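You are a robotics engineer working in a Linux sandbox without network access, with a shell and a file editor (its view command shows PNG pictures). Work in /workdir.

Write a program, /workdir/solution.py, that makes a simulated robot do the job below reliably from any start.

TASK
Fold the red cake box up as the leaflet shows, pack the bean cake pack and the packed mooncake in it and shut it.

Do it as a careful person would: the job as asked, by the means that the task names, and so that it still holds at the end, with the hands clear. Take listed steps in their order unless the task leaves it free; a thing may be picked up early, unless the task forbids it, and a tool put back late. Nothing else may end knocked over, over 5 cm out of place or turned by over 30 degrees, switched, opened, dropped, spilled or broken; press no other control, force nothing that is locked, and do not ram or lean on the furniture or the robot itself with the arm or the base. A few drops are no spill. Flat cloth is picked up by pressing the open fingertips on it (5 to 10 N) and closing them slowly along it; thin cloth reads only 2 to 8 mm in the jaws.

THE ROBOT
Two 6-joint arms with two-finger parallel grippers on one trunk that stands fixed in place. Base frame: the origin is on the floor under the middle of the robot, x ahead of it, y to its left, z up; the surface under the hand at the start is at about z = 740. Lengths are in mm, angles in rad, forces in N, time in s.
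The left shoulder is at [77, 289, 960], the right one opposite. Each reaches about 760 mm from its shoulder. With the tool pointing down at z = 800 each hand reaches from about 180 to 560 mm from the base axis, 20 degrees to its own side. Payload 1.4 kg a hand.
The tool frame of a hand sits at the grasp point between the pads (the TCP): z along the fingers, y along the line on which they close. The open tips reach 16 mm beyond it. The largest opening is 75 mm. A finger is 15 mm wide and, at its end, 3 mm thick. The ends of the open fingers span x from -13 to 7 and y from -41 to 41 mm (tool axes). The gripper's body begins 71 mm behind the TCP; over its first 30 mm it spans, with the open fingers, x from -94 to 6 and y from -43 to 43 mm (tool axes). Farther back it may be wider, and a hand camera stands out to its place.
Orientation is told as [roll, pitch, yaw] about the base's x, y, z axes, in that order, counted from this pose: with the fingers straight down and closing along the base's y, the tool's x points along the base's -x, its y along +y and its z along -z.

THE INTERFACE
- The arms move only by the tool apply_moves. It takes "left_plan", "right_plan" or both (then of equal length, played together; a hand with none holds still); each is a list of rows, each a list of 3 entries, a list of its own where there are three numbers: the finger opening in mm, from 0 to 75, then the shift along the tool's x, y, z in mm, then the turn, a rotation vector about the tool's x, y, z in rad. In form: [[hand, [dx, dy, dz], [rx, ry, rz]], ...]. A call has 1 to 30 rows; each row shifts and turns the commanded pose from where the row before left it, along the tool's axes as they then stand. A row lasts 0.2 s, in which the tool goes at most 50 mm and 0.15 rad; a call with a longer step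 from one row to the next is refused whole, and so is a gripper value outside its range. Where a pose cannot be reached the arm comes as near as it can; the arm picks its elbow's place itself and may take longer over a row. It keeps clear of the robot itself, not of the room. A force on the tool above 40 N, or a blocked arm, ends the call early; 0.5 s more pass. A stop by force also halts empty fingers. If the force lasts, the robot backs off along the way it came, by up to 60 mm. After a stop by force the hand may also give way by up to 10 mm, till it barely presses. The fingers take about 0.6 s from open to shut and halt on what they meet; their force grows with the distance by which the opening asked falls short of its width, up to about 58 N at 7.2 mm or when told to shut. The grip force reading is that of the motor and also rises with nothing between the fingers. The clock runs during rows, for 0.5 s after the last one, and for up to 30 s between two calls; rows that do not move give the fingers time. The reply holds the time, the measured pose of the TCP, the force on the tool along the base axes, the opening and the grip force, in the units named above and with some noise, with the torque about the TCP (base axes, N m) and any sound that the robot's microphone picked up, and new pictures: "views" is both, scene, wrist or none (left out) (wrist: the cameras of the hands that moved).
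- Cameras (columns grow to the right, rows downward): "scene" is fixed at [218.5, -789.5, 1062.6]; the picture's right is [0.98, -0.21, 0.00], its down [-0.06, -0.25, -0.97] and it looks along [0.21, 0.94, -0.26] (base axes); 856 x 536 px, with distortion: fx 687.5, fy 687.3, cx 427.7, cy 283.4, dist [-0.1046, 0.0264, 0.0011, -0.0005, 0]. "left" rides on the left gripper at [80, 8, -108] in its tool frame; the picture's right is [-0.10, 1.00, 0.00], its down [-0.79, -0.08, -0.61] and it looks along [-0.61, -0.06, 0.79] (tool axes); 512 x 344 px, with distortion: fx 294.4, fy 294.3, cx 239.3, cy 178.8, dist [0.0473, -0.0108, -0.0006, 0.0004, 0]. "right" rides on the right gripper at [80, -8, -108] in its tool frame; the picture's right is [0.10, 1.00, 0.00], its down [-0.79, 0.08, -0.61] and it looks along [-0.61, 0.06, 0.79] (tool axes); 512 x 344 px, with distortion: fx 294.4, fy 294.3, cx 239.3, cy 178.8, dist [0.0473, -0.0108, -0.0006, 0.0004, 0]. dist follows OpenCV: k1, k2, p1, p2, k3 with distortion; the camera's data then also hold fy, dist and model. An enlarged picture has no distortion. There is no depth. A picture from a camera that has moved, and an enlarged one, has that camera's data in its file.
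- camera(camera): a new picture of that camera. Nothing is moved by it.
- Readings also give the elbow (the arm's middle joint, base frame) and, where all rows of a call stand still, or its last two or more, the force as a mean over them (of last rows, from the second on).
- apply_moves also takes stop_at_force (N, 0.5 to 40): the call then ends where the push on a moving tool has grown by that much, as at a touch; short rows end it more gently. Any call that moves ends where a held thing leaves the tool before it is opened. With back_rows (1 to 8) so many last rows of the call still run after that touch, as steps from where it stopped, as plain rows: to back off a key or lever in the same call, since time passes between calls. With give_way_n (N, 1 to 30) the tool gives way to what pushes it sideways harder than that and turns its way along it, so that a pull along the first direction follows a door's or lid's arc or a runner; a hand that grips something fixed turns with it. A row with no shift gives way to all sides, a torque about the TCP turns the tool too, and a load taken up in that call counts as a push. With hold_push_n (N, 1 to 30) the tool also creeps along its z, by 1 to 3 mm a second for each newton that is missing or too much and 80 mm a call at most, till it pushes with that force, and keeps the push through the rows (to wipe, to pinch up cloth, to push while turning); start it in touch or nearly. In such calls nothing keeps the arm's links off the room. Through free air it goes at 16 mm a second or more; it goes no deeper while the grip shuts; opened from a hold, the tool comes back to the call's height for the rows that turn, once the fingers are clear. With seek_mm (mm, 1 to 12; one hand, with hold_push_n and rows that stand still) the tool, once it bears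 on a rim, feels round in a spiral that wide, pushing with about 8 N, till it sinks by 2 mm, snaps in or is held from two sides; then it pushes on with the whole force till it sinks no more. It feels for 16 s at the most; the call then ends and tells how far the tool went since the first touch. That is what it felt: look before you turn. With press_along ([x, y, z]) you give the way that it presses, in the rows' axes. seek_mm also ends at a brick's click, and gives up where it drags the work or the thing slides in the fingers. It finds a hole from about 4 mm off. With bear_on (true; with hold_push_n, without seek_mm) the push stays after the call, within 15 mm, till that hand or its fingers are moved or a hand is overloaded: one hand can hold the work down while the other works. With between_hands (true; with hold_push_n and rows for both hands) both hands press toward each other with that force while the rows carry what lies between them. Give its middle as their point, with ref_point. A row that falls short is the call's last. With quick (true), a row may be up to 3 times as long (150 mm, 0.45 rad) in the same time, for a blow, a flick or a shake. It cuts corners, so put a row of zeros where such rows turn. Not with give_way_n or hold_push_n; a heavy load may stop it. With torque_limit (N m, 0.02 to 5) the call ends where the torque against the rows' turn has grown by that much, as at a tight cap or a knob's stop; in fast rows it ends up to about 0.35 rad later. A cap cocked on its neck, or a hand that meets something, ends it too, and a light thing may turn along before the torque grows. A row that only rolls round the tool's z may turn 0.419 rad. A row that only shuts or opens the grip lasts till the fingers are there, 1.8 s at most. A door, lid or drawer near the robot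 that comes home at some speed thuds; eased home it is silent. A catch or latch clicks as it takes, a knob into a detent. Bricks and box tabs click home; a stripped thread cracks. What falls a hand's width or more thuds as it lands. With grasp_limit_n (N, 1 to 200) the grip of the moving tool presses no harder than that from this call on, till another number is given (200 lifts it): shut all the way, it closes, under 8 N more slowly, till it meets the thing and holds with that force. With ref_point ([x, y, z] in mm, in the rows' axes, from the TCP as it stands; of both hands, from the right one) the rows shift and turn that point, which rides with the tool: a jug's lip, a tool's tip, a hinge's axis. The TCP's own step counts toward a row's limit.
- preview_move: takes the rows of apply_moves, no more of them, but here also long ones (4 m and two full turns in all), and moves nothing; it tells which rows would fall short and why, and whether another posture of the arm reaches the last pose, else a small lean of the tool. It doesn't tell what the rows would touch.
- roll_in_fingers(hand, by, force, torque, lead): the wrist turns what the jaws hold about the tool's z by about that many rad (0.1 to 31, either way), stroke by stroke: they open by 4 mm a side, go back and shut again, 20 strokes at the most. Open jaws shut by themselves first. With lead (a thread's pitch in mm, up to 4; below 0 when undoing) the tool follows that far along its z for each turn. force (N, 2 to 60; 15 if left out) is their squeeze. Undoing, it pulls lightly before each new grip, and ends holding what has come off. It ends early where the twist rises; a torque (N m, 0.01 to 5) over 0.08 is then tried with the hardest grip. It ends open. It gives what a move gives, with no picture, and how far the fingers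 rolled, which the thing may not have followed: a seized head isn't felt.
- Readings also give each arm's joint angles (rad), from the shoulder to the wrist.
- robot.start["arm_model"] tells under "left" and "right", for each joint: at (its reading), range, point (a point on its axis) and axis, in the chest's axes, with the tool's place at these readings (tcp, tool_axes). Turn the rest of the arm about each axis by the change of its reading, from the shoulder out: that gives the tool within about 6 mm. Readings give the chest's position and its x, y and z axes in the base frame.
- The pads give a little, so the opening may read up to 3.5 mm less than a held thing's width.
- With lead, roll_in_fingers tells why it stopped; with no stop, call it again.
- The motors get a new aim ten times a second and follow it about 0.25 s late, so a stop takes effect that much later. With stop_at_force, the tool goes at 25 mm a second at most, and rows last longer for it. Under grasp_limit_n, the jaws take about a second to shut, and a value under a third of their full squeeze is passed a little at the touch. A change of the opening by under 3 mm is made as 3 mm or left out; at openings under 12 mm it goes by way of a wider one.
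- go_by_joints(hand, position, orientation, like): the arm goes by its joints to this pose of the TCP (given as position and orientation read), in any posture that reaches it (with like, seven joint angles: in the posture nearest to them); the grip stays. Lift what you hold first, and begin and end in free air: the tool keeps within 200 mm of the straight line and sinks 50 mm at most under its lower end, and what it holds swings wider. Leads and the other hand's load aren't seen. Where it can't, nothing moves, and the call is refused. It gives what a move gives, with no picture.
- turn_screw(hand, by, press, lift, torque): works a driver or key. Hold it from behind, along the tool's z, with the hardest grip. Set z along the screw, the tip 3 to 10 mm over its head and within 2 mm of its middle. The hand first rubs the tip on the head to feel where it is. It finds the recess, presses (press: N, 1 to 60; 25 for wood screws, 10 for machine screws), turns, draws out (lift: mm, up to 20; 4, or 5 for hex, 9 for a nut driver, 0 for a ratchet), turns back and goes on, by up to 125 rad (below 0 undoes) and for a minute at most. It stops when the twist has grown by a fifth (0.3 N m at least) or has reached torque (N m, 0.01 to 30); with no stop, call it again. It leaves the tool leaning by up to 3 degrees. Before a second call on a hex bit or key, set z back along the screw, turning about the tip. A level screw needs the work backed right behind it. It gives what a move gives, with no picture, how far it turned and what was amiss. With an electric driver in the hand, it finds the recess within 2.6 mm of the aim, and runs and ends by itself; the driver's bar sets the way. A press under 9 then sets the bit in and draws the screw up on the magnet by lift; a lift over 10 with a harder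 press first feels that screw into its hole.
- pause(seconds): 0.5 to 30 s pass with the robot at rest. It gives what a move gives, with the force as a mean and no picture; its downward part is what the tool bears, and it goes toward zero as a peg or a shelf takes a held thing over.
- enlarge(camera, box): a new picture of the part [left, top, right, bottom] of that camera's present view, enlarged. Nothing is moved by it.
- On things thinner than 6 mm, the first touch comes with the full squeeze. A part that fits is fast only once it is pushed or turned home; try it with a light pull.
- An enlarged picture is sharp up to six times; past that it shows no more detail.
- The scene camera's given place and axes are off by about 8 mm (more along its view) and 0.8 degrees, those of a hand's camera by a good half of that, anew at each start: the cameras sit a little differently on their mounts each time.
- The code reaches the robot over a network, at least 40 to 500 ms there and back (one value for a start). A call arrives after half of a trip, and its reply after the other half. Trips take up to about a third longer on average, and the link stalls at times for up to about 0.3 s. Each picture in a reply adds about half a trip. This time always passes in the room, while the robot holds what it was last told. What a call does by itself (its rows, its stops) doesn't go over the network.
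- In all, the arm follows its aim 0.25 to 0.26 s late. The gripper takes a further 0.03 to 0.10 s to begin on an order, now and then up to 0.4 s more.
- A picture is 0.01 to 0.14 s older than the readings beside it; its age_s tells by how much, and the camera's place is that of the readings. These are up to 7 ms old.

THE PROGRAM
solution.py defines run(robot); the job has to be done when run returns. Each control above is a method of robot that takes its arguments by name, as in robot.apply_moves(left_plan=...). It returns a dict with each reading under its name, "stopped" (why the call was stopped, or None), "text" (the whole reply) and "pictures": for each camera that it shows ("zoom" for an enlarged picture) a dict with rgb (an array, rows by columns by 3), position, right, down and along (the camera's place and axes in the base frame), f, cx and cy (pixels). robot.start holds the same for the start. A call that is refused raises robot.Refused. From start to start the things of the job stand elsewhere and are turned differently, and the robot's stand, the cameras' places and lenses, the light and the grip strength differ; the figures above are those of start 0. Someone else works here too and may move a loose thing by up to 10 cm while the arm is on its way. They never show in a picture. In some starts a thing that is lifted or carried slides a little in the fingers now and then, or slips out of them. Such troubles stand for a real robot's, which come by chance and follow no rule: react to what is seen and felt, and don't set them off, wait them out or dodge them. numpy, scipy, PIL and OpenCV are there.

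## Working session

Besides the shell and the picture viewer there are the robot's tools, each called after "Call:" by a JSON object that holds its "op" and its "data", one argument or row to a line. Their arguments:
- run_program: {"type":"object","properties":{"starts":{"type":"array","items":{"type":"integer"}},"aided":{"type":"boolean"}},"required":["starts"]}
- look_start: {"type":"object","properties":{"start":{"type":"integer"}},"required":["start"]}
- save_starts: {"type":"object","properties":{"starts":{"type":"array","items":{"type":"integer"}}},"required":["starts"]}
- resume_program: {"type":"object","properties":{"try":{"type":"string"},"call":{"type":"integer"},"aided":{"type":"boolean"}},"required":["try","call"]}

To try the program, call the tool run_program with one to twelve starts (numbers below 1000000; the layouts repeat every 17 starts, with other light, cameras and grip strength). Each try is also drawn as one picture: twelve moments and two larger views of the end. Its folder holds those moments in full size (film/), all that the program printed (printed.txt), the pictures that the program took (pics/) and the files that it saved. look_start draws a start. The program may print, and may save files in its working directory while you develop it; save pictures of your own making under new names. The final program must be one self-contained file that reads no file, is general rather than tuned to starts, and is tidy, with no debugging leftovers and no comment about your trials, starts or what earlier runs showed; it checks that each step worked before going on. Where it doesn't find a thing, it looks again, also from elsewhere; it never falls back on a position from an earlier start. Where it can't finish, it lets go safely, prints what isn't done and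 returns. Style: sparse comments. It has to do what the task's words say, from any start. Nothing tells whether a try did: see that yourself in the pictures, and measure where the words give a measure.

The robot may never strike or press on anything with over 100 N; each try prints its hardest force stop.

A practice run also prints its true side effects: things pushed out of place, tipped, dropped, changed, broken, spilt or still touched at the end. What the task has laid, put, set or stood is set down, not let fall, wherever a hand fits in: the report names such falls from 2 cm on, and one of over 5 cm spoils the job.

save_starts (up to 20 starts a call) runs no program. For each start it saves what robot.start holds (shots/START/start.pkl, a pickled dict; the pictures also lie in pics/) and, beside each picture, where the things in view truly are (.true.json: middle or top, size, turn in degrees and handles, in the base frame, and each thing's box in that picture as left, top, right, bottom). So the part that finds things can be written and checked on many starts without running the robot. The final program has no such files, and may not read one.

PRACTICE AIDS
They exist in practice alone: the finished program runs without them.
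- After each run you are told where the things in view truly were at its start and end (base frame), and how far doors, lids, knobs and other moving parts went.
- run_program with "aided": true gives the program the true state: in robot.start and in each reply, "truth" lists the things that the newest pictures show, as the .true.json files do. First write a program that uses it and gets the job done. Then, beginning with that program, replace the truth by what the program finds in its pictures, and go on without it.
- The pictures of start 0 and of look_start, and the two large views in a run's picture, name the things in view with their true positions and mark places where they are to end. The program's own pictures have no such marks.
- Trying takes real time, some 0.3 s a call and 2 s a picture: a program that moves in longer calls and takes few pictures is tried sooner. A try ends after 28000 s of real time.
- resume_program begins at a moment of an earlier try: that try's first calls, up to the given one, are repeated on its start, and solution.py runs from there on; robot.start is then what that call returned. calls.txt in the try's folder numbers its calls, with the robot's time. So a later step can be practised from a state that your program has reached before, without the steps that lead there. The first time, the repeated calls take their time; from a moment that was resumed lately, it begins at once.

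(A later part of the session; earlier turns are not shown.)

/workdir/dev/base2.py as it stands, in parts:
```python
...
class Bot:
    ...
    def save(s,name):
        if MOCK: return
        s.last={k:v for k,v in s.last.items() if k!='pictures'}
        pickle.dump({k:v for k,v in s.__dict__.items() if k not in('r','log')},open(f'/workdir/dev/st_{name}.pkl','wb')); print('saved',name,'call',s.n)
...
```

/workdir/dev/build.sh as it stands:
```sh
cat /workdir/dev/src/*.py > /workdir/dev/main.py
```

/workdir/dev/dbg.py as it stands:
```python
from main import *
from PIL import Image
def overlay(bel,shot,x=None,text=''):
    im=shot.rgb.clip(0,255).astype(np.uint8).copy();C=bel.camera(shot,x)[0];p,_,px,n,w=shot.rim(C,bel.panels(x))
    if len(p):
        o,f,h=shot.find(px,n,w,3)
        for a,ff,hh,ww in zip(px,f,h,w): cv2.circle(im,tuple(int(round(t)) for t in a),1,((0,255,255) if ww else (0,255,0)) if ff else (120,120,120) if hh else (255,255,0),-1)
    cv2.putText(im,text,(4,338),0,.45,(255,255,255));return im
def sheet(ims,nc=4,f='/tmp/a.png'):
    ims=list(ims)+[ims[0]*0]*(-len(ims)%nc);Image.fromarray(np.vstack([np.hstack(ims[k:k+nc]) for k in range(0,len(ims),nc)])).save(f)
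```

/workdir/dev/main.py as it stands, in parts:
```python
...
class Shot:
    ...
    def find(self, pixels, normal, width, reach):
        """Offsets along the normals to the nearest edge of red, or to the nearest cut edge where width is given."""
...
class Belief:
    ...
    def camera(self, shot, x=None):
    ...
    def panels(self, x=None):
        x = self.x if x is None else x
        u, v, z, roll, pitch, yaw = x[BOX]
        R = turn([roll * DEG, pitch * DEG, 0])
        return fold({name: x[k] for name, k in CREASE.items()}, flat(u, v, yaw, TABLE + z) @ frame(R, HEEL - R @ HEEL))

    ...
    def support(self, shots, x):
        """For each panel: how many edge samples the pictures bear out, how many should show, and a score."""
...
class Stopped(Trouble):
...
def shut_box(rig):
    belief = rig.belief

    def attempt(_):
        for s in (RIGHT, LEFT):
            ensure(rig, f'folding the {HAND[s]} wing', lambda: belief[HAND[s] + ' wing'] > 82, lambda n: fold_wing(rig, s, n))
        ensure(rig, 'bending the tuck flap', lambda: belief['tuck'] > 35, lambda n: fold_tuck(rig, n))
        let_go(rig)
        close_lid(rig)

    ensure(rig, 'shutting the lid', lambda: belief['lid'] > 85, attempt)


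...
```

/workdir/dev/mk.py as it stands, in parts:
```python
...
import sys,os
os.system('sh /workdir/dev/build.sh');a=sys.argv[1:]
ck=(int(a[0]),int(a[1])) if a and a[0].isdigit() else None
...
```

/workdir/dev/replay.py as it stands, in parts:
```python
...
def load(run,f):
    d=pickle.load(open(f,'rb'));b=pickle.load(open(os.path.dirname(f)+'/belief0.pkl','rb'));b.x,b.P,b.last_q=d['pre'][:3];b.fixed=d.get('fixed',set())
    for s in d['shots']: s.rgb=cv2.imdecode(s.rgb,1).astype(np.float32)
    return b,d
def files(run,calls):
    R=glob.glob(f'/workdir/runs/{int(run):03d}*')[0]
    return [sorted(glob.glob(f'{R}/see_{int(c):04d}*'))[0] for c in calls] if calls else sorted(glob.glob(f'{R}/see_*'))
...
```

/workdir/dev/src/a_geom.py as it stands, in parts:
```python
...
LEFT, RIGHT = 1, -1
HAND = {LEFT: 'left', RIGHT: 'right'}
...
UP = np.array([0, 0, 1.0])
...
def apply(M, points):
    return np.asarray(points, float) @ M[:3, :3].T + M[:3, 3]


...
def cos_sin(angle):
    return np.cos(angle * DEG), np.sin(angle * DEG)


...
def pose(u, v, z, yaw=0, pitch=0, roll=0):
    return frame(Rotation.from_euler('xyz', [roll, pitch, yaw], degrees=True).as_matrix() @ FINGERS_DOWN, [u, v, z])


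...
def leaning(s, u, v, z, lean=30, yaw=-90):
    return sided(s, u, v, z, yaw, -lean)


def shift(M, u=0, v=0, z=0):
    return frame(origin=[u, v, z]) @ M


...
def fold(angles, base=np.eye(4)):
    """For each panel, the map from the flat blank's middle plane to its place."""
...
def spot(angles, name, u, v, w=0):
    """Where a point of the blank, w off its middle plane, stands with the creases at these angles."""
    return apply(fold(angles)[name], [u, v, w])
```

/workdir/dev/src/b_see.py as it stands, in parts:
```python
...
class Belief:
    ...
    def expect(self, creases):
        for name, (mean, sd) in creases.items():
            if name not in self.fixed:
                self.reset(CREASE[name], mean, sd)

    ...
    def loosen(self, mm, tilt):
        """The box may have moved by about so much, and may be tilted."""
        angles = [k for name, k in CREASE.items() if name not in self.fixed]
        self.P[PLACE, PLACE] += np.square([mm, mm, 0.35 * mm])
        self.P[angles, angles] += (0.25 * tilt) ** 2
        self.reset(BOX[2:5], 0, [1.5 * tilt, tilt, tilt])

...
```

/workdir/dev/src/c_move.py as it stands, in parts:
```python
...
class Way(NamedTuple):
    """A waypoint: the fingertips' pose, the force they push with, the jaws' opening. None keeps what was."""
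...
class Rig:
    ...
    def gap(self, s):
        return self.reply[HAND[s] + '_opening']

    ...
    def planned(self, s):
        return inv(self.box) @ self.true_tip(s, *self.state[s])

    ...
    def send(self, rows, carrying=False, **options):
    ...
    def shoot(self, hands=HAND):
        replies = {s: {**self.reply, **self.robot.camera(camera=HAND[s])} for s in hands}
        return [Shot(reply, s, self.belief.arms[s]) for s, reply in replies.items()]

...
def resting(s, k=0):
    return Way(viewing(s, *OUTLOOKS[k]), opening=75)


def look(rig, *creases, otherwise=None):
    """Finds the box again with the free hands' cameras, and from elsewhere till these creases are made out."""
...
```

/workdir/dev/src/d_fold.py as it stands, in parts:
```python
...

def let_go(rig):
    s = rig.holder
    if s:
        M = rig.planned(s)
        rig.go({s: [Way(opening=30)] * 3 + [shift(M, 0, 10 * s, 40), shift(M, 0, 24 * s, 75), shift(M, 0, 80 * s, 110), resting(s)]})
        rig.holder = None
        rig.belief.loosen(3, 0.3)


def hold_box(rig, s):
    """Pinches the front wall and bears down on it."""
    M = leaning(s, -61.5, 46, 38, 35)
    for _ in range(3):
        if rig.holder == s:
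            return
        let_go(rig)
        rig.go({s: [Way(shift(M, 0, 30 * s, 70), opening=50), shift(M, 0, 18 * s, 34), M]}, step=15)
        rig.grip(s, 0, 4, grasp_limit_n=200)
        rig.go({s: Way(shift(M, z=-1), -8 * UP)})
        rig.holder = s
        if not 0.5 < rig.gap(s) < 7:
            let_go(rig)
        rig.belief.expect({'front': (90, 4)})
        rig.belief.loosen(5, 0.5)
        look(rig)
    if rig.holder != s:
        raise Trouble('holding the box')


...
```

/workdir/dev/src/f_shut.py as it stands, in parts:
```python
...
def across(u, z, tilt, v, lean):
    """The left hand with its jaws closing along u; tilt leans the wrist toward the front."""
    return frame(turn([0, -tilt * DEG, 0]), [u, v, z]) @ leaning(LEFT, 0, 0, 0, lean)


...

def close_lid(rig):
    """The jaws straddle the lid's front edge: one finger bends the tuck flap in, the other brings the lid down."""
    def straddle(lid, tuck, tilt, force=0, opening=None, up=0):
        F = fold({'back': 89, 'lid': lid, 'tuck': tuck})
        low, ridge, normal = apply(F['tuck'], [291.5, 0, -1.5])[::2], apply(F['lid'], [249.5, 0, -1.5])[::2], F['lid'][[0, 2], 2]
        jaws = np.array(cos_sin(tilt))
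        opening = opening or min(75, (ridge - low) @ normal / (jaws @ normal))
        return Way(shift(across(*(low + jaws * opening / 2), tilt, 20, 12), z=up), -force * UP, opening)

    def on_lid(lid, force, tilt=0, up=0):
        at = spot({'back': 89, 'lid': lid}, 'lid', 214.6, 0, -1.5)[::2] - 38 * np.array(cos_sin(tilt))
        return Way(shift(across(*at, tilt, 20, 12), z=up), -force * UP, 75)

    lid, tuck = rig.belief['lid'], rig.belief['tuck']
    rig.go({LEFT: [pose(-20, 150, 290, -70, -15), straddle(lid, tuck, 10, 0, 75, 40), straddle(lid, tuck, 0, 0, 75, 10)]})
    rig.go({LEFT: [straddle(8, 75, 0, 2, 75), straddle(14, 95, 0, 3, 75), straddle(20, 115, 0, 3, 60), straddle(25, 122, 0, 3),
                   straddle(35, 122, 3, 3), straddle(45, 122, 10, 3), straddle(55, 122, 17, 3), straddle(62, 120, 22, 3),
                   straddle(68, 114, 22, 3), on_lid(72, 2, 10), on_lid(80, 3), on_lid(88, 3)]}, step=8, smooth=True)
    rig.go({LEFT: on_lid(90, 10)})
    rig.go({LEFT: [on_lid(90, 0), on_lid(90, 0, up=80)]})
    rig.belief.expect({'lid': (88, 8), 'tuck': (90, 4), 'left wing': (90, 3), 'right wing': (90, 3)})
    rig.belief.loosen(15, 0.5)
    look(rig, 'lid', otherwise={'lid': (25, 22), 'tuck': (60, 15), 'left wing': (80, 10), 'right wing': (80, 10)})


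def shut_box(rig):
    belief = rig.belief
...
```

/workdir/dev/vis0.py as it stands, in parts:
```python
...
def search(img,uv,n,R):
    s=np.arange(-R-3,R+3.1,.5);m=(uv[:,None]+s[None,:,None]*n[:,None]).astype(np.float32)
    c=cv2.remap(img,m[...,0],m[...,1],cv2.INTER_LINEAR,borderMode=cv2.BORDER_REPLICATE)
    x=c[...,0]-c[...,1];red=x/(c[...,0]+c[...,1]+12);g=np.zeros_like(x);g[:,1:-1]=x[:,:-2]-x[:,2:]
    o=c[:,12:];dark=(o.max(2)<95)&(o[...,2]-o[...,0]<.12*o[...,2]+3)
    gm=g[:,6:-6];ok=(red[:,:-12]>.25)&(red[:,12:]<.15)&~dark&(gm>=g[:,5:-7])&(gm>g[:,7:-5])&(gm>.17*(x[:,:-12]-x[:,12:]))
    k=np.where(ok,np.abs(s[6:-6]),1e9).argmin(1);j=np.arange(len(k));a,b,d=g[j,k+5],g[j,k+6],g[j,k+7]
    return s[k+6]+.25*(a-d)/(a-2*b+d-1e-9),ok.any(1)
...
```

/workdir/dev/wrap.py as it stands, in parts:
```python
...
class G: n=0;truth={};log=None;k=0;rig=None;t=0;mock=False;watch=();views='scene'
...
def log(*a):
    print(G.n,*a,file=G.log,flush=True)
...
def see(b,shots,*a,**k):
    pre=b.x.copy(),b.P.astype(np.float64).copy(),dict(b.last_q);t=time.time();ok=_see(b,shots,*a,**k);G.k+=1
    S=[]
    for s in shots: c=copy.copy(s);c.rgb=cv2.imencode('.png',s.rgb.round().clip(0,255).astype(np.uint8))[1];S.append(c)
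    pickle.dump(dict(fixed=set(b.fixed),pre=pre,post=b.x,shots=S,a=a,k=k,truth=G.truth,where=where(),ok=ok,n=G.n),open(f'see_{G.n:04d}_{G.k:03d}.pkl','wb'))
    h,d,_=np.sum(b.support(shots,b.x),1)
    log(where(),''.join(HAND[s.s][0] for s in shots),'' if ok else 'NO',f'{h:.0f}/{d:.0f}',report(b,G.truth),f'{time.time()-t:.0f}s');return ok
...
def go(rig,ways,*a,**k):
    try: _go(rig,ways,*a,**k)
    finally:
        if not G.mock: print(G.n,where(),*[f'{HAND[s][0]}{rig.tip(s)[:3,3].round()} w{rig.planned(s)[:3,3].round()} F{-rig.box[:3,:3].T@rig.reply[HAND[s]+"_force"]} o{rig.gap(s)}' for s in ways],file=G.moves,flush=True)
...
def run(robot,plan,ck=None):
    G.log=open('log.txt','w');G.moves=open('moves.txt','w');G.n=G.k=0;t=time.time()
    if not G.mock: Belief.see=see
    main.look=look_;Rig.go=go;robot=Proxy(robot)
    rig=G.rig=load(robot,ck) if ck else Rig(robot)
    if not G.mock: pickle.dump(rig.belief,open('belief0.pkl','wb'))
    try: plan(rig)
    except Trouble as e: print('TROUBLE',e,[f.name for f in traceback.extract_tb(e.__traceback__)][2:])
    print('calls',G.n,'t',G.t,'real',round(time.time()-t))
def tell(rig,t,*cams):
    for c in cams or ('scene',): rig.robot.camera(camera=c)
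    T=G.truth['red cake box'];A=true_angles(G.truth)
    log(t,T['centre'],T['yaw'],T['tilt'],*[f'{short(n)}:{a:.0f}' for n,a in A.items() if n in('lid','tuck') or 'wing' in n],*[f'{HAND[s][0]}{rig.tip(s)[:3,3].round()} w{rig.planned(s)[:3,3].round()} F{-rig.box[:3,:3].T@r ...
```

Call:
{"op": "resume_program", "data": {
  "try": "084_start1",
  "call": 300,
  "aided": true
}}

```text
start 1: the program ran to its end; ended at 701 s after 18 calls; force stops 0; side effects: gift left side is still touched; gift left roll is still touched; picture: runs/087_start1/film.png
truly, at the start (base frame, mm): red cake box middle [379.0, 122.0, 741.0], turned -80.0 degrees; bean cake pack middle [292.0, -196.0, 750.0], turned 46.0 degrees; red cake box inside top [383.0, 123.0, 743.0], turned -80.0 degrees; packed mooncake middle [425.0, -250.0, 751.0], turned -151.0 degrees; red cake box left outer wall middle [359.0, 243.0, 741.0], turned to 0.0 degrees (shut 90.0, open 0.0); red cake box front wall middle [286.0, 106.0, 741.0], turned to 0.0 degrees (shut 90.0, open 0.0); red cake box left front ear middle [268.0, 217.0, 741.0], turned to -0.0 degrees (shut 90.0, open 0.0); red cake box left wall top middle [353.0, 280.0, 741.0], turned to 0.0 degrees (shut 90.0, open 0.0); red cake box back wall middle [474.0, 138.0, 741.0], turned to -0.0 degrees (shut 90.0, open 0.0); red cake box left back ear middle [453.0, 249.0, 741.0], turned to 0.0 degrees (shut 90.0, open 0.0); red cake box left inner wall middle [347.0, 316.0, 741.0], turned to 0.0 degrees (shut 90.0, open 0.0); red cake box right outer wall middle [400.0, 1.0, 741.0], turned to 0.0 degrees (shut 90.0, open 0.0); red cake box right front ear middle [305.0, -5.0, 741.0], turned to -0.0 degrees (shut 90.0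, open 0.0); red cake box right back ear middle [491.0, 27.0, 741.0], turned to 0.0 degrees (shut 90.0, open 0.0); red cake box right wall top middle [406.0, -36.0, 741.0], turned to 0.0 degrees (shut 90.0, open 0.0); red cake box left lid wing middle [550.0, 255.0, 741.0], turned to 0.0 degrees (shut 90.0, open 0.0)
truly, at the end (base frame, mm): red cake box middle [423.0, 24.0, 741.0], turned -91.0 degrees; bean cake pack middle [292.0, -196.0, 750.0], turned 46.0 degrees; red cake box inside top [427.0, 24.0, 743.0], turned -91.0 degrees; packed mooncake middle [425.0, -250.0, 751.0], turned -151.0 degrees; red cake box left wall top middle [424.0, 109.0, 809.0], turned to 90.8 degrees (shut 90.0, open 0.0); red cake box left outer wall middle [424.0, 113.0, 776.0], turned to 90.4 degrees (shut 90.0, open 0.0); red cake box left inner wall middle [424.0, 105.0, 776.0], turned to 88.5 degrees (shut 90.0, open 0.0); red cake box front wall middle [361.0, 25.0, 775.0], turned to 89.8 degrees (shut 90.0, open 0.0); red cake box left lid wing middle [492.0, 126.0, 870.0], turned to -4.0 degrees (shut 90.0, open 0.0); red cake box back wall middle [485.0, 24.0, 776.0], turned to 89.4 degrees (shut 90.0, open 0.0); red cake box lid middle [489.0, 24.0, 869.0], turned to -2.8 degrees (shut 90.0, open 0.0); red cake box right wall top middle [422.0, -61.0, 809.0], turned to 93.0 degrees (shut 90.0, open 0.0); red cake box right inner wall middle [422.0, -57.0, 776.0], turned to 86.4 degrees (shut 90.0, open 0.0); red cake box right lid wing middle [487.0, -79.0, 870.0], turned to 1.3 degrees (shut 90.0, open 0.0); red cake box right outer wall middle [422.0, -64.0, 776.0], turned to 89.6 degrees (shut 90.0, open 0.0); red cake box right back ear middle [456.0, -61.0, 774.0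], turned to 89.5 degrees (shut 90.0, open 0.0)
truly, parts that move: red cake box left outer wall turns from 90 (shut) to 0 (open) degrees: 0 at the start, 0 to 90.4 on the way, 90.4 at the end; red cake box front wall turns from 90 (shut) to 0 (open) degrees: 0 at the start, 0 to 89.8 on the way, 89.8 at the end; red cake box left front ear turns from 90 (shut) to 0 (open) degrees: -0 at the start, -0 to -0 on the way, -0 at the end; red cake box left wall top turns from 90 (shut) to 0 (open) degrees: 0 at the start, 0 to 90.9 on the way, 90.8 at the end; red cake box back wall turns from 90 (shut) to 0 (open) degrees: -0 at the start, -0 to 89.4 on the way, 89.4 at the end; red cake box left back ear turns from 90 (shut) to 0 (open) degrees: 0 at the start, 0 to 89.5 on the way, 89.5 at the end; red cake box left inner wall turns from 90 (shut) to 0 (open) degrees: 0 at the start, 0 to 88.5 on the way, 88.5 at the end; red cake box right outer wall turns from 90 (shut) to 0 (open) degrees: 0 at the start, 0 to 89.6 on the way, 89.6 at the end
calls 318 t 700.5 real 22
```

```bash
cd /workdir; cat runs/087_start1/log.txt
```

```text
303 let go [398.0, 59.0, 741.0] -85.0 0 lwin:-4 rwin:1 tuck:0 lid:-3
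306 0 [398.0, 59.0, 741.0] -85.0 0 lwin:-4 rwin:1 lid:-3 tuck:0 l[-65. 131. 161.] w[-65. 130. 160.] F[-0.6  0.  -1. ] o50.0
309 1 [398.0, 59.0, 741.0] -85.0 0 lwin:-4 lid:-3 rwin:1 tuck:0 l[-64. 104. 133.] w[-63. 103. 134.] F[ 0.1 -0.6 -0.7] o50.0
312 2 [398.0, 59.0, 741.0] -85.0 0 lwin:-4 lid:-3 tuck:0 rwin:1 l[-62.  77. 107.] w[-62.  76. 108.] F[ 1.  -0.8 -0.6] o50.0
315 3 [398.0, 59.0, 741.0] -85.0 0 lwin:-4 lid:-3 rwin:1 tuck:0 l[-61.  66.  72.] w[-62.  64.  72.] F[-1.  -1.3 -1.2] o50.0
318 4 [423.0, 24.0, 741.0] -91.0 0 lwin:-4 lid:-3 rwin:1 l[-28.  34.  68.] w[-62.  46.  38.] F[  1.9  -4.3 -15.8] o50.0
```

```bash
cd /workdir; cat > dev/ed.py <<'E'
import re,os
os.chdir('/workdir')
A='dev/src/a_geom.py';B='dev/src/b_see.py';C='dev/src/c_move.py';D='dev/src/d_fold.py';I='dev/src/e_items.py';F='dev/src/f_shut.py';R='dev/src/g_run.py';W='dev/wrap.py'
def sub(f,a,b,n=1):
    s=open(f).read();assert s.count(a)>=1,(f,a)
    if n==1: assert s.count(a)==1,('many',f,a)
    open(f,'w').write(s.replace(a,b))
def fn(f,name,new):
    """replace a top-level function or a method"""
    s=open(f).read();m=re.search(r'^( *)(def|class) '+name+r'\b',s,re.M);ind=m[1]
    e=re.search(r'\n\n+(?= {0,%d}\S)'%len(ind),s[m.start():]);end=m.start()+e.start() if e else len(s.rstrip('\n'))
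    open(f,'w').write(s[:m.start()]+new.strip('\n')+s[end:])
E
python3 - <<'E'
import sys;sys.path.insert(0,'/workdir/dev')
from ed import *
fn(C,'grip','''
    def grip(self, s, opening, rows=2, **options):
        self.send([{s: (self.aim[s], float(opening))}] * rows, **options)
''')
fn(C,'glance','''
    def glance(self, *hands, otherwise=None):
        return self.belief.see(self.shoot(hands or HAND), None, otherwise)
''')
fn(D,'let_go','''
def let_go(rig):
    s = rig.holder
    if s:
        M = rig.planned(s)
        rig.grip(s, 30)
        rig.go({s: [M, shift(M, 0, 8 * s, 42), shift(M, 0, 28 * s, 75), shift(M, 0, 85 * s, 110), resting(s)]})
        rig.holder = None
        rig.belief.loosen(8, 0.3)
        look(rig)
''')
sub(D,"M = leaning(s, -61.5, 46, 38, 35)","M = leaning(s, -61.5, 40, 38, 35)")
sub(D,"[Way(shift(M, 0, 30 * s, 70), opening=50), shift(M, 0, 18 * s, 34), M]","[Way(shift(M, 0, 30 * s, 85), opening=50), shift(M, 0, 8 * s, 40), M, Way()]")
sub(D,"rig.grip(s, 0, 4, grasp_limit_n=200)","rig.grip(s, 0)")
sub(D,"""        if not 0.5 < rig.gap(s) < 7:
            let_go(rig)
        rig.belief.expect({'front': (90, 4)})
        rig.belief.loosen(5, 0.5)
        look(rig)
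""","""        rig.belief.expect({'front': (90, 4)})
        rig.belief.loosen(5, 0.5)
        look(rig) if 0.5 < rig.gap(s) < 7 else let_go(rig)
""")
fn(F,'close_lid','''
def close_lid(rig):
    """The jaws straddle the lid's front edge: one finger bends the tuck flap in, the other brings the lid down."""
    def straddle(lid, tuck, tilt=0, force=0, opening=None, up=0):
        F = fold({'back': 89, 'lid': lid, 'tuck': tuck})
        low, ridge, normal = apply(F['tuck'], [287.5, 0, -1.5])[::2], apply(F['lid'], [249.5, 0, -1.5])[::2], F['lid'][[0, 2], 2]
        jaws = np.array(cos_sin(tilt))
        opening = opening or min(75, (ridge - low) @ normal / (jaws @ normal))
        return Way(shift(across(*(low + jaws * opening / 2), tilt, 20, 12), z=up), -force * UP, opening)

    def on_lid(lid, force, tilt=0, up=0):
        at = spot({'back': 89, 'lid': lid}, 'lid', 219.5, 0, -1.5)[::2] - 38 * np.array(cos_sin(tilt))
        return Way(shift(across(*at, tilt, 20, 12), z=up), -force * UP, 75)

    lid, tuck = rig.belief['lid'], rig.belief['tuck']
    rig.go({LEFT: [pose(-20, 150, 290, -70, -15), straddle(lid, tuck, 10, 0, 75, 45), straddle(lid, tuck, 0, 0, 75, 14)]})
    for ways in ([straddle(lid, tuck, 0, 0, 75)], [straddle(8, 75, 0, 2, 75)],[ straddle(14, 95, 0, 3, 75)], [straddle(20, 115, 0, 3, 60)], [straddle(25, 130, 0, 3)],
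                 [straddle(35, 130, 3, 3), straddle(45, 130, 12, 3)], [straddle(55, 130, 20, 3)],[ straddle(62, 128, 24, 3)],
                 [straddle(68, 120, 24, 3)], [on_lid(71, 2, 8)], [on_lid(80, 3)], [on_lid(88, 3)],[on_lid(90, 10)]):
        rig.go({LEFT: ways}, step=8, smooth=True)
        wrap_tell(rig, 'x', 'right', 'scene')
    rig.go({LEFT: [on_lid(90, 0), on_lid(90, 0, up=80)]})
    rig.belief.expect({'lid': (88, 8), 'tuck': (90, 4), 'left wing': (90, 3), 'right wing': (90, 3)})
    rig.belief.loosen(15, 0.5)
    look(rig, 'lid', otherwise={'lid': (25, 22), 'tuck': (60, 15), 'left wing': (rig.belief['left wing'], 5), 'right wing': (rig.belief['right wing'], 5)})
''')
sub(W,"    main.look=look_;","    main.wrap_tell=(lambda *a:0) if G.mock else tell;main.look=look_;")
E
python3 dev/mk.py 84 300 "b=rig.belief
for s in HAND: b.fix({**dict(zip([f'{HAND[s]} {p}' for p in ('outer','top','inner')], (90, 92, 87))), HAND[s] + ' front ear': 90, HAND[s] + ' back ear': 90})
b.fix({'front':90,'back':89.5})
for s in (RIGHT,LEFT): fold_wing(rig,s,0)
fold_tuck(rig,0)
close_lid(rig)"; cat > dev/lg.sh <<'E'
# compact log of a run: sh dev/lg.sh RUN
cat /workdir/runs/$1*/log.txt | sed 's/ [lr][fb]e:\(89\|90\)[^ ]*//g; s/ [lr]\(out\|top\|inn\):\(87\|89\|90\|92\)[^ ]*//g; s/ \(front\|back\):\(89\|90\)?\? / /g;s/ \(front\|back\):\(89\|90\)?\? / /g' | cut -c1-${2:-200}
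E
```

```text
(no output)
```

Call:
{"op": "resume_program", "data": {
  "try": "084_start1",
  "call": 300,
  "aided": true
}}

```text
start 1: the program ran to its end; ended at 833 s after 93 calls; force stops 0; side effects: none; picture: runs/088_start1/film.png
truly, at the start (base frame, mm): red cake box middle [379.0, 122.0, 741.0], turned -80.0 degrees; bean cake pack middle [292.0, -196.0, 750.0], turned 46.0 degrees; red cake box inside top [383.0, 123.0, 743.0], turned -80.0 degrees; packed mooncake middle [425.0, -250.0, 751.0], turned -151.0 degrees; red cake box left outer wall middle [359.0, 243.0, 741.0], turned to 0.0 degrees (shut 90.0, open 0.0); red cake box front wall middle [286.0, 106.0, 741.0], turned to 0.0 degrees (shut 90.0, open 0.0); red cake box left front ear middle [268.0, 217.0, 741.0], turned to -0.0 degrees (shut 90.0, open 0.0); red cake box left wall top middle [353.0, 280.0, 741.0], turned to 0.0 degrees (shut 90.0, open 0.0); red cake box back wall middle [474.0, 138.0, 741.0], turned to -0.0 degrees (shut 90.0, open 0.0); red cake box left back ear middle [453.0, 249.0, 741.0], turned to 0.0 degrees (shut 90.0, open 0.0); red cake box left inner wall middle [347.0, 316.0, 741.0], turned to 0.0 degrees (shut 90.0, open 0.0); red cake box right outer wall middle [400.0, 1.0, 741.0], turned to 0.0 degrees (shut 90.0, open 0.0); red cake box right front ear middle [305.0, -5.0, 741.0], turned to -0.0 degrees (shut 90.0, open 0.0); red cake box right back ear middle [491.0, 27.0, 741.0], turned to 0.0 degrees (shut 90.0, open 0.0); red cake box right wall top middle [406.0, -36.0, 741.0], turned to 0.0 degrees (shut 90.0, open 0.0); red cake box left lid wing middle [550.0, 255.0, 741.0], turned to 0.0 degrees (shut 90.0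, open 0.0)
truly, at the end (base frame, mm): red cake box middle [367.0, 28.0, 741.0], turned -82.0 degrees; bean cake pack middle [292.0, -196.0, 750.0], turned 46.0 degrees; packed mooncake middle [425.0, -250.0, 751.0], turned -151.0 degrees; red cake box left wall top middle [355.0, 113.0, 809.0], turned to 92.3 degrees (shut 90.0, open 0.0); red cake box right wall top middle [378.0, -56.0, 809.0], turned to 92.8 degrees (shut 90.0, open 0.0); red cake box right outer wall middle [379.0, -59.0, 776.0], turned to 89.6 degrees (shut 90.0, open 0.0); red cake box left outer wall middle [354.0, 116.0, 776.0], turned to 89.6 degrees (shut 90.0, open 0.0); red cake box right lid wing middle [378.0, -48.0, 782.0], turned to 89.1 degrees (shut 90.0, open 0.0); red cake box left lid wing middle [357.0, 104.0, 782.0], turned to 92.4 degrees (shut 90.0, open 0.0); red cake box right inner wall middle [378.0, -52.0, 776.0], turned to 86.6 degrees (shut 90.0, open 0.0); red cake box left inner wall middle [355.0, 109.0, 776.0], turned to 87.1 degrees (shut 90.0, open 0.0); red cake box lid middle [367.0, 28.0, 807.0], turned to 91.1 degrees (shut 90.0, open 0.0); red cake box front wall middle [305.0, 20.0, 775.0], turned to 89.3 degrees (shut 90.0, open 0.0); red cake box tuck flap middle [308.0, 20.0, 774.0], turned to 88.5 degrees (shut 90.0, open 0.0); red cake box back wall middle [427.0, 37.0, 776.0], turned to 91.1 degrees (shut 90.0, open 0.0)
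truly, parts that move: red cake box left outer wall turns from 90 (shut) to 0 (open) degrees: 0 at the start, 0 to 89.6 on the way, 89.6 at the end; red cake box front wall turns from 90 (shut) to 0 (open) degrees: 0 at the start, 0 to 90 on the way, 89.3 at the end; red cake box left front ear turns from 90 (shut) to 0 (open) degrees: -0 at the start, -0 to -0 on the way, -0 at the end; red cake box left wall top turns from 90 (shut) to 0 (open) degrees: 0 at the start, 0 to 92.4 on the way, 92.3 at the end; red cake box back wall turns from 90 (shut) to 0 (open) degrees: -0 at the start, -0 to 91.1 on the way, 91.1 at the end; red cake box left back ear turns from 90 (shut) to 0 (open) degrees: 0 at the start, 0 to 89.5 on the way, 89.5 at the end; red cake box left inner wall turns from 90 (shut) to 0 (open) degrees: 0 at the start, 0 to 88.5 on the way, 87.1 at the end; red cake box right outer wall turns from 90 (shut) to 0 (open) degrees: 0 at the start, 0 to 89.6 on the way, 89.6 at the end
calls 393 t 832.0 real 344
```

```bash
cd /workdir; sh dev/lg.sh 088
```

```text
305 hold_box>let_go>look lr  664/791 [391  39   9] d[-2 -7 -0] lid:-2 lwin:-5 0s
311 fold_wing>hold_box>look lr  393/497 [392  37   8] d[-2 -9 -2] lid:-2 lwin:-5 0s
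318 fold_wing>look lr  426/557 [392  37   9] d[-3 -9 -1] lwin:-5 rwin:101~3(89) 3s
323 hold_box>let_go>look lr  589/734 [376  54   7] d[ -3 -10  -1] lwin:-5 rwin:100~2(89) 0s
329 fold_wing>hold_box>look lr  340/459 [373  51   6] d[ -3 -10  -1] lwin:-5? rwin:99~2(89) 0s
336 fold_wing>look lr  418/542 [372  55   6] d[-4 -6 -1] lwin:100~2? rwin:99~2(89) 4s
341 fold_tuck>let_go>look lr  659/806 [359  22   7] d[-3 -6 -1] lwin:100(92) rwin:97(89) 0s
349 fold_tuck>look lr  692/862 [363  19   7] d[-3 -8 -1] tuck:42 lwin:99(92) rwin:97(89) 3s
353 x [366.0, 27.0, 741.0] -82.0 0 tuck:45 lid:1 lwin:92 rwin:89 l[ 76.  22. 219.] w[ 75.  20. 219.] F[-1.8  1.4 -2.4] o75.1
356 x [366.0, 27.0, 741.0] -82.0 0 tuck:70 lid:9 lwin:92 rwin:89 l[ 48.  21. 196.] w[ 48.  20. 195.] F[-2.6  2.3 -3.1] o75.1
359 x [366.0, 27.0, 741.0] -82.0 0 tuck:88 lid:15 lwin:92 rwin:89 l[ 34.  21. 177.] w[ 36.  20. 176.] F[-0.5 -0.  -3.9] o75.1
362 x [366.0, 27.0, 741.0] -82.0 0 tuck:107 lid:22 lwin:92 rwin:89 l[ 20.  21. 159.] w[ 25.  20. 158.] F[-0.7  1.3 -5. ] o60.2
365 x [373.0, 28.0, 741.0] -84.0 0 tuck:118 lid:25 lwin:92 rwin:89 l[ 15.  21. 152.] w[ 13.  20. 146.] F[-2.5  2.3 -5.9] o34.3
368 x [372.0, 27.0, 741.0] -85.0 0 tuck:116 lid:48 lwin:92 rwin:89 l[-11.  23. 124.] w[ -8.  20. 122.] F[-1.8  1.7 -3.3] o35.7
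371 x [376.0, 27.0, 741.0] -85.0 0 tuck:113 lid:59 lwin:92 rwin:89 l[-18.  22. 106.] w[-16.  20. 109.] F[-1.3  1.9 -2.6] o36.4
374 x [378.0, 27.0, 741.0] -85.0 0 tuck:105 lid:66 lwin:92 rwin:89 l[-21.  23.  96.] w[-19.  20.  98.] F[-1.1  0.2 -3.5] o39.4
377 x [379.0, 27.0, 741.0] -85.0 0 tuck:103 lid:71 lwin:92 rwin:89 l[-22.  22.  85.] w[-23.  20.  88.] F[-0.1 -0.5 -2.2] o48.6
380 x [368.0, 28.0, 741.0] -82.0 0 tuck:103 lid:72 lwin:92 rwin:89 l[-56.  24.  91.] w[-59.  20.  96.] F[ 0.4 -1.6 -0.3] o75.1
383 x [368.0, 28.0, 741.0] -82.0 0 tuck:98 lid:80 lwin:92 rwin:89 l[-60.  23.  83.] w[-63.  20.  88.] F[ 1.6 -2.5 -1.8] o75.1
386 x [368.0, 28.0, 741.0] -82.0 0 tuck:93 lid:86 lwin:92 rwin:89 l[-62.  22.  74.] w[-65.  20.  76.] F[-1.1  0.3 -3.4] o75.1
389 x [367.0, 28.0, 741.0] -82.0 0 tuck:88 lid:91 lwin:92 rwin:89 l[-63.  23.  67.] w[-65.  20.  73.] F[ 0.1 -0.8 -8.9] o75.1
393 close_lid>look lr  746/904 [363  19   7] d[-4 -9 -1] lid:86(91) tuck:89 lwin:90~5 rwin:90~5 8s
```

```bash
cd /workdir
OLD=1 python3 dev/replay.py 88 341 393 | cut -c1-80
```

```text
341 fold_tuck>let_go>look True 647/810 432 [359  22   7] d[-3 -6 -1] front:90 ba
393 close_lid>look True 743/906 407 [363  19   7] d[-4 -9 -1] front:90 back:89 l
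```

View /tmp/a.png

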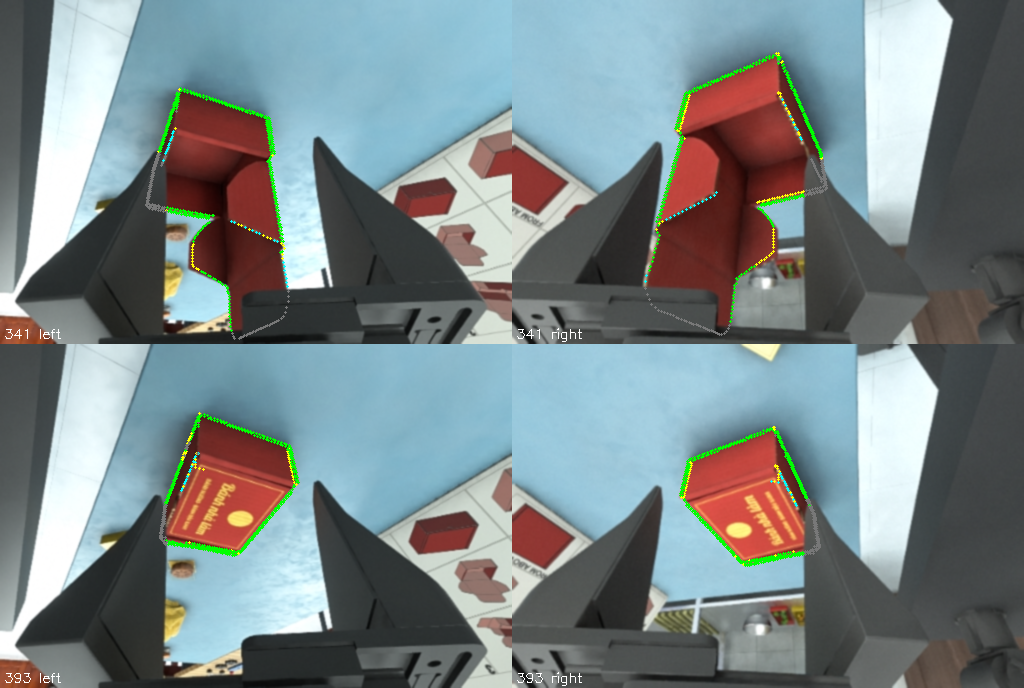

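```bash
cd /workdir; cat > /tmp/t.py <<'E'
import sys;sys.path.insert(0,'/workdir/dev');sys.argv=['x']
from replay import *
b,d=load(88,files(88,[341])[0]);b.x=d['post'];S=d['shots'];k=list(PANELS).index('right wing');ims=[]
for a in range(80,106,3):
    x=b.x.copy();x[CREASE['right wing']]=a;x[CREASE['left wing']]=a+3
    print(a,*[np.array(b.support([s],x))[:,k].round(1) for s in S])
for a in (89,97):
    x=b.x.copy();x[CREASE['right wing']]=a;x[CREASE['left wing']]=a+3
    for s in S:
        im=cv2.resize(s.rgb.clip(0,255).astype(np.uint8),None,fx=3,fy=3,interpolation=cv2.INTER_CUBIC);im=(255*(im/255)**.6).astype(np.uint8)
        p,_,px,n,w=s.rim(b.camera(s,x)[0],b.panels(x));o,f,h=s.find(px,n,w,3)
        for q,ff,ww in zip(px,f,w): cv2.circle(im,tuple(int(round(t*3+1)) for t in q),1,((0,255,255) if ww else (0,255,0)) if ff else (255,255,0),-1)
        ims.append(im[330:900,420:980])
sheet(ims,2)
E
python3 /tmp/t.py
```

```text
80 [33.2 36.  24.2] [25.5 51.  12.8]
83 [34. 36. 25.] [26.  51.  13.3]
86 [33.1 35.  24.4] [27.2 51.  14.5]
89 [32.  35.  23.2] [31.6 51.  18.8]
92 [29.8 35.  21.1] [40.  51.  27.3]
95 [27.1 35.  18.4] [41.7 47.  29.9]
98 [22.6 34.  14.1] [38.1 42.  27.6]
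101 [19.  34.  10.5] [35.7 42.  25.2]
104 [17.2 34.   8.7] [33.5 42.  23. ]
```

View /tmp/a.png

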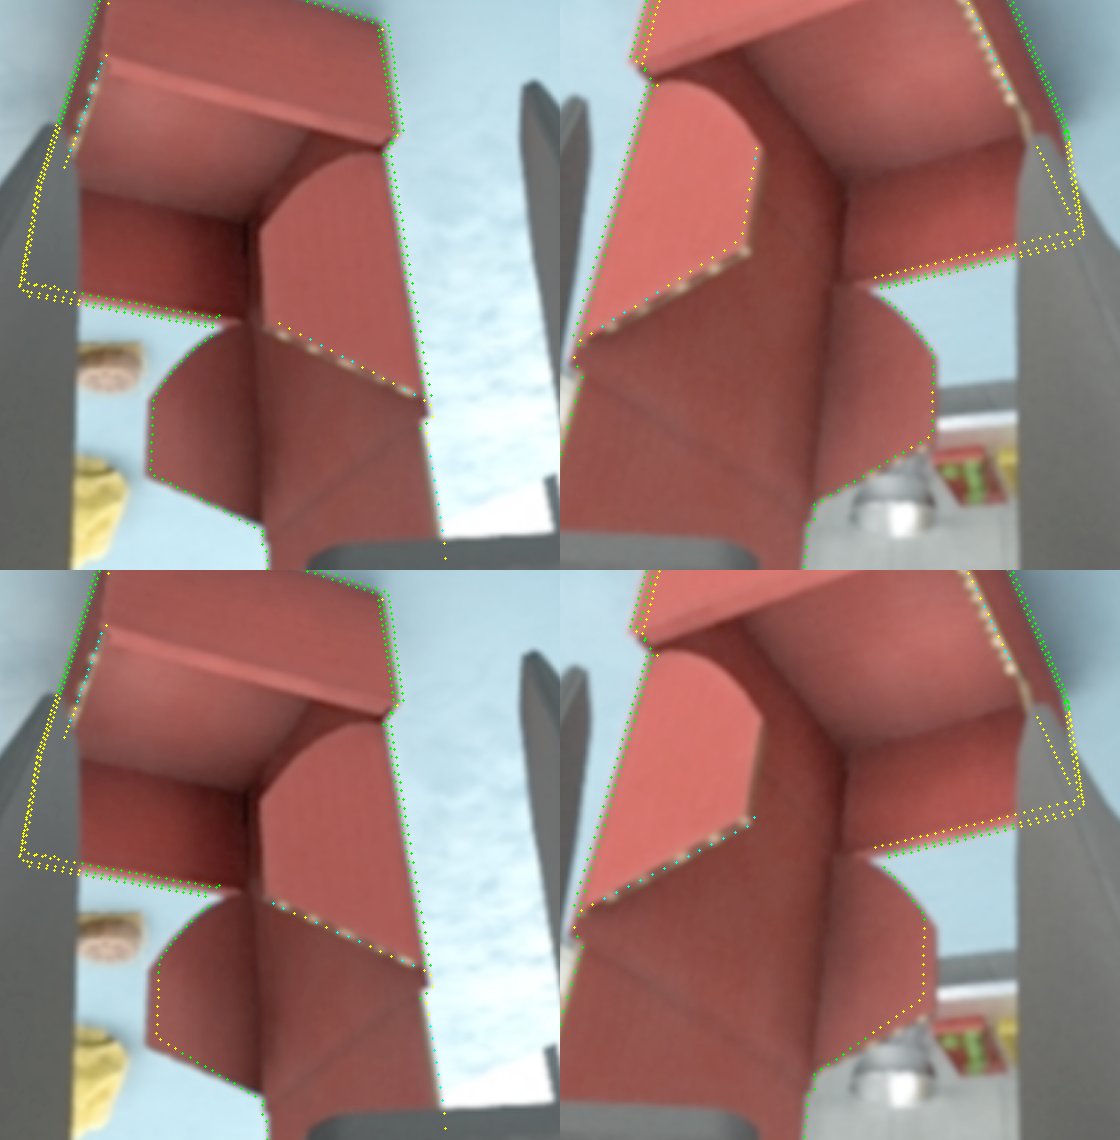

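```bash
cd /workdir; python3 - <<'E'
import sys;sys.path.insert(0,'/workdir/dev')
from ed import *
sub(D,"""        M = rig.planned(s)
        rig.grip(s, 30)
        rig.go({s: [M, shift(M, 0, 8 * s, 42),""","""        M = rig.planned(s)
        rig.go({s: shift(M, v=-3 * s)})
        rig.grip(s, 30)
        rig.go({s: [shift(M, 0, 5 * s, 42),""")
s=open(F).read();a=s.index("    for ways in ([straddle(lid, tuck, 0, 0, 75)]");b=s.index("    rig.go({LEFT: [on_lid(90, 0), on_lid(90, 0, up=80)]})")
s=s[:a]+'''    rig.go({LEFT: [straddle(lid, tuck, 0, 0, 75), straddle(max(lid, 8), max(tuck, 75), 0, 2, 75), straddle(max(lid, 14), 95, 0, 3, 75),
                   straddle(max(lid, 20), 115, 0, 3, 58), straddle(max(lid, 25), 138, 0, 3)]}, step=8, smooth=True)
    rig.belief.expect({'lid': (max(lid, 25), 5), 'tuck': (125, 6)})
    rig.belief.loosen(8, 0.5)
    rig.glance(RIGHT, otherwise={'lid': (max(lid, 15), 10), 'tuck': (55, 15)})
    if rig.belief['tuck'] < 100:
        rig.belief.expect({'lid': (lid, 10), 'tuck': (55, 20)})
        raise Stopped('the finger has slipped off the tuck flap')
    rig.go({LEFT: [straddle(max(lid, 35), 138, 3, 3), straddle(max(lid, 45), 138, 12, 3), straddle(55, 138, 20, 3), straddle(62, 134, 24, 3),
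                   straddle(68, 124, 24, 3), on_lid(71, 2, 8), on_lid(80, 3), on_lid(88, 3), on_lid(90, 10)]}, step=8, smooth=True)
'''+s[b:]
s=s.replace("""    rig.belief.expect({'lid': (88, 8), 'tuck': (90, 4), 'left wing': (90, 3), 'right wing': (90, 3)})
""","""    rig.belief.expect({'lid': (90, 5), 'tuck': (90, 2), 'left wing': (90, 2), 'right wing': (90, 2)})
""").replace("otherwise={'lid': (25, 22), 'tuck': (60, 15), 'left wing': (rig.belief['left wing'], 5), 'right wing': (rig.belief['right wing'], 5)})","otherwise={'lid': (35, 18), 'tuck': (60, 15)})")
s=s.replace("' wing'] > 82","' wing'] > 85").replace("belief['lid'] > 85","belief['lid'] > 80")
open(F,'w').write(s)
E
python3 - <<'E'
import json,glob,pickle,numpy as np
from PIL import Image
ims=[]
for n in range(17):
    T={}
    for f in glob.glob(f'/workdir/shots/{n}/pics/*.true.json'): T.update({t['name']:t for t in json.load(open(f))['things']})
    print(n,*[f"{k[:9]}{np.array(t['centre'][:2]).astype(int).tolist()}{t.get('yaw',0):.0f}" for k,t in T.items() if 'centre' in t and 'now' not in t])
    ims.append(Image.open(glob.glob(f'/workdir/shots/{n}/pics/*right.png')[0]).convert('RGB').resize((384,258)))
W=Image.new('RGB',(384*4,258*5))
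for i,im in enumerate(ims): W.paste(im,(i%4*384,i//4*258))
W.save('/tmp/a.png')
E
```

```text
0 red cake [356, 134]-89 bean cake[359, -225]109 packed mo[267, -178]124
1 red cake [379, 122]-80 bean cake[292, -196]46 packed mo[425, -250]-151
2 red cake [383, 148]-70 bean cake[421, -172]-59 packed mo[596, -11]10 yellow t-[527, -456]0
3 red cake [412, 86]-84 bean cake[474, -263]-105 packed mo[382, -238]-31
4 red cake [336, 132]-71 bean cake[290, -262]28 packed mo[319, -171]93
5 red cake [271, 136]-88 bean cake[502, -81]90 packed mo[364, -229]138
6 red cake [318, 136]-94 bean cake[357, -264]72 packed mo[236, -146]-1
7 red cake [407, 87]-89 bean cake[609, -89]-141 packed mo[374, -236]-12
8 red cake [222, 234]-84 bean cake[267, -43]-3 packed mo[356, 37]10
9 red cake [311, 195]-92 bean cake[317, -83]-63 packed mo[537, -97]52 yellow t-[477, -406]0
10 red cake [391, 180]-104 bean cake[476, -198]-91 packed mo[324, -206]41
11 red cake [298, -2]-90 bean cake[460, -225]-129 packed mo[354, -341]140
12 red cake [325, 46]-87 bean cake[509, -232]88 packed mo[331, -347]177
13 red cake [431, 265]-81 bean cake[468, -48]-32 packed mo[363, -38]-28 yellow t-[577, -406]0
14 red cake [288, 208]-67 bean cake[301, -202]52 packed mo[252, -75]11
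15 red cake [321, 102]-92 bean cake[218, -178]-93 packed mo[496, -256]56
16 red cake [313, 169]-83 bean cake[511, -170]4 packed mo[360, -186]-173
```

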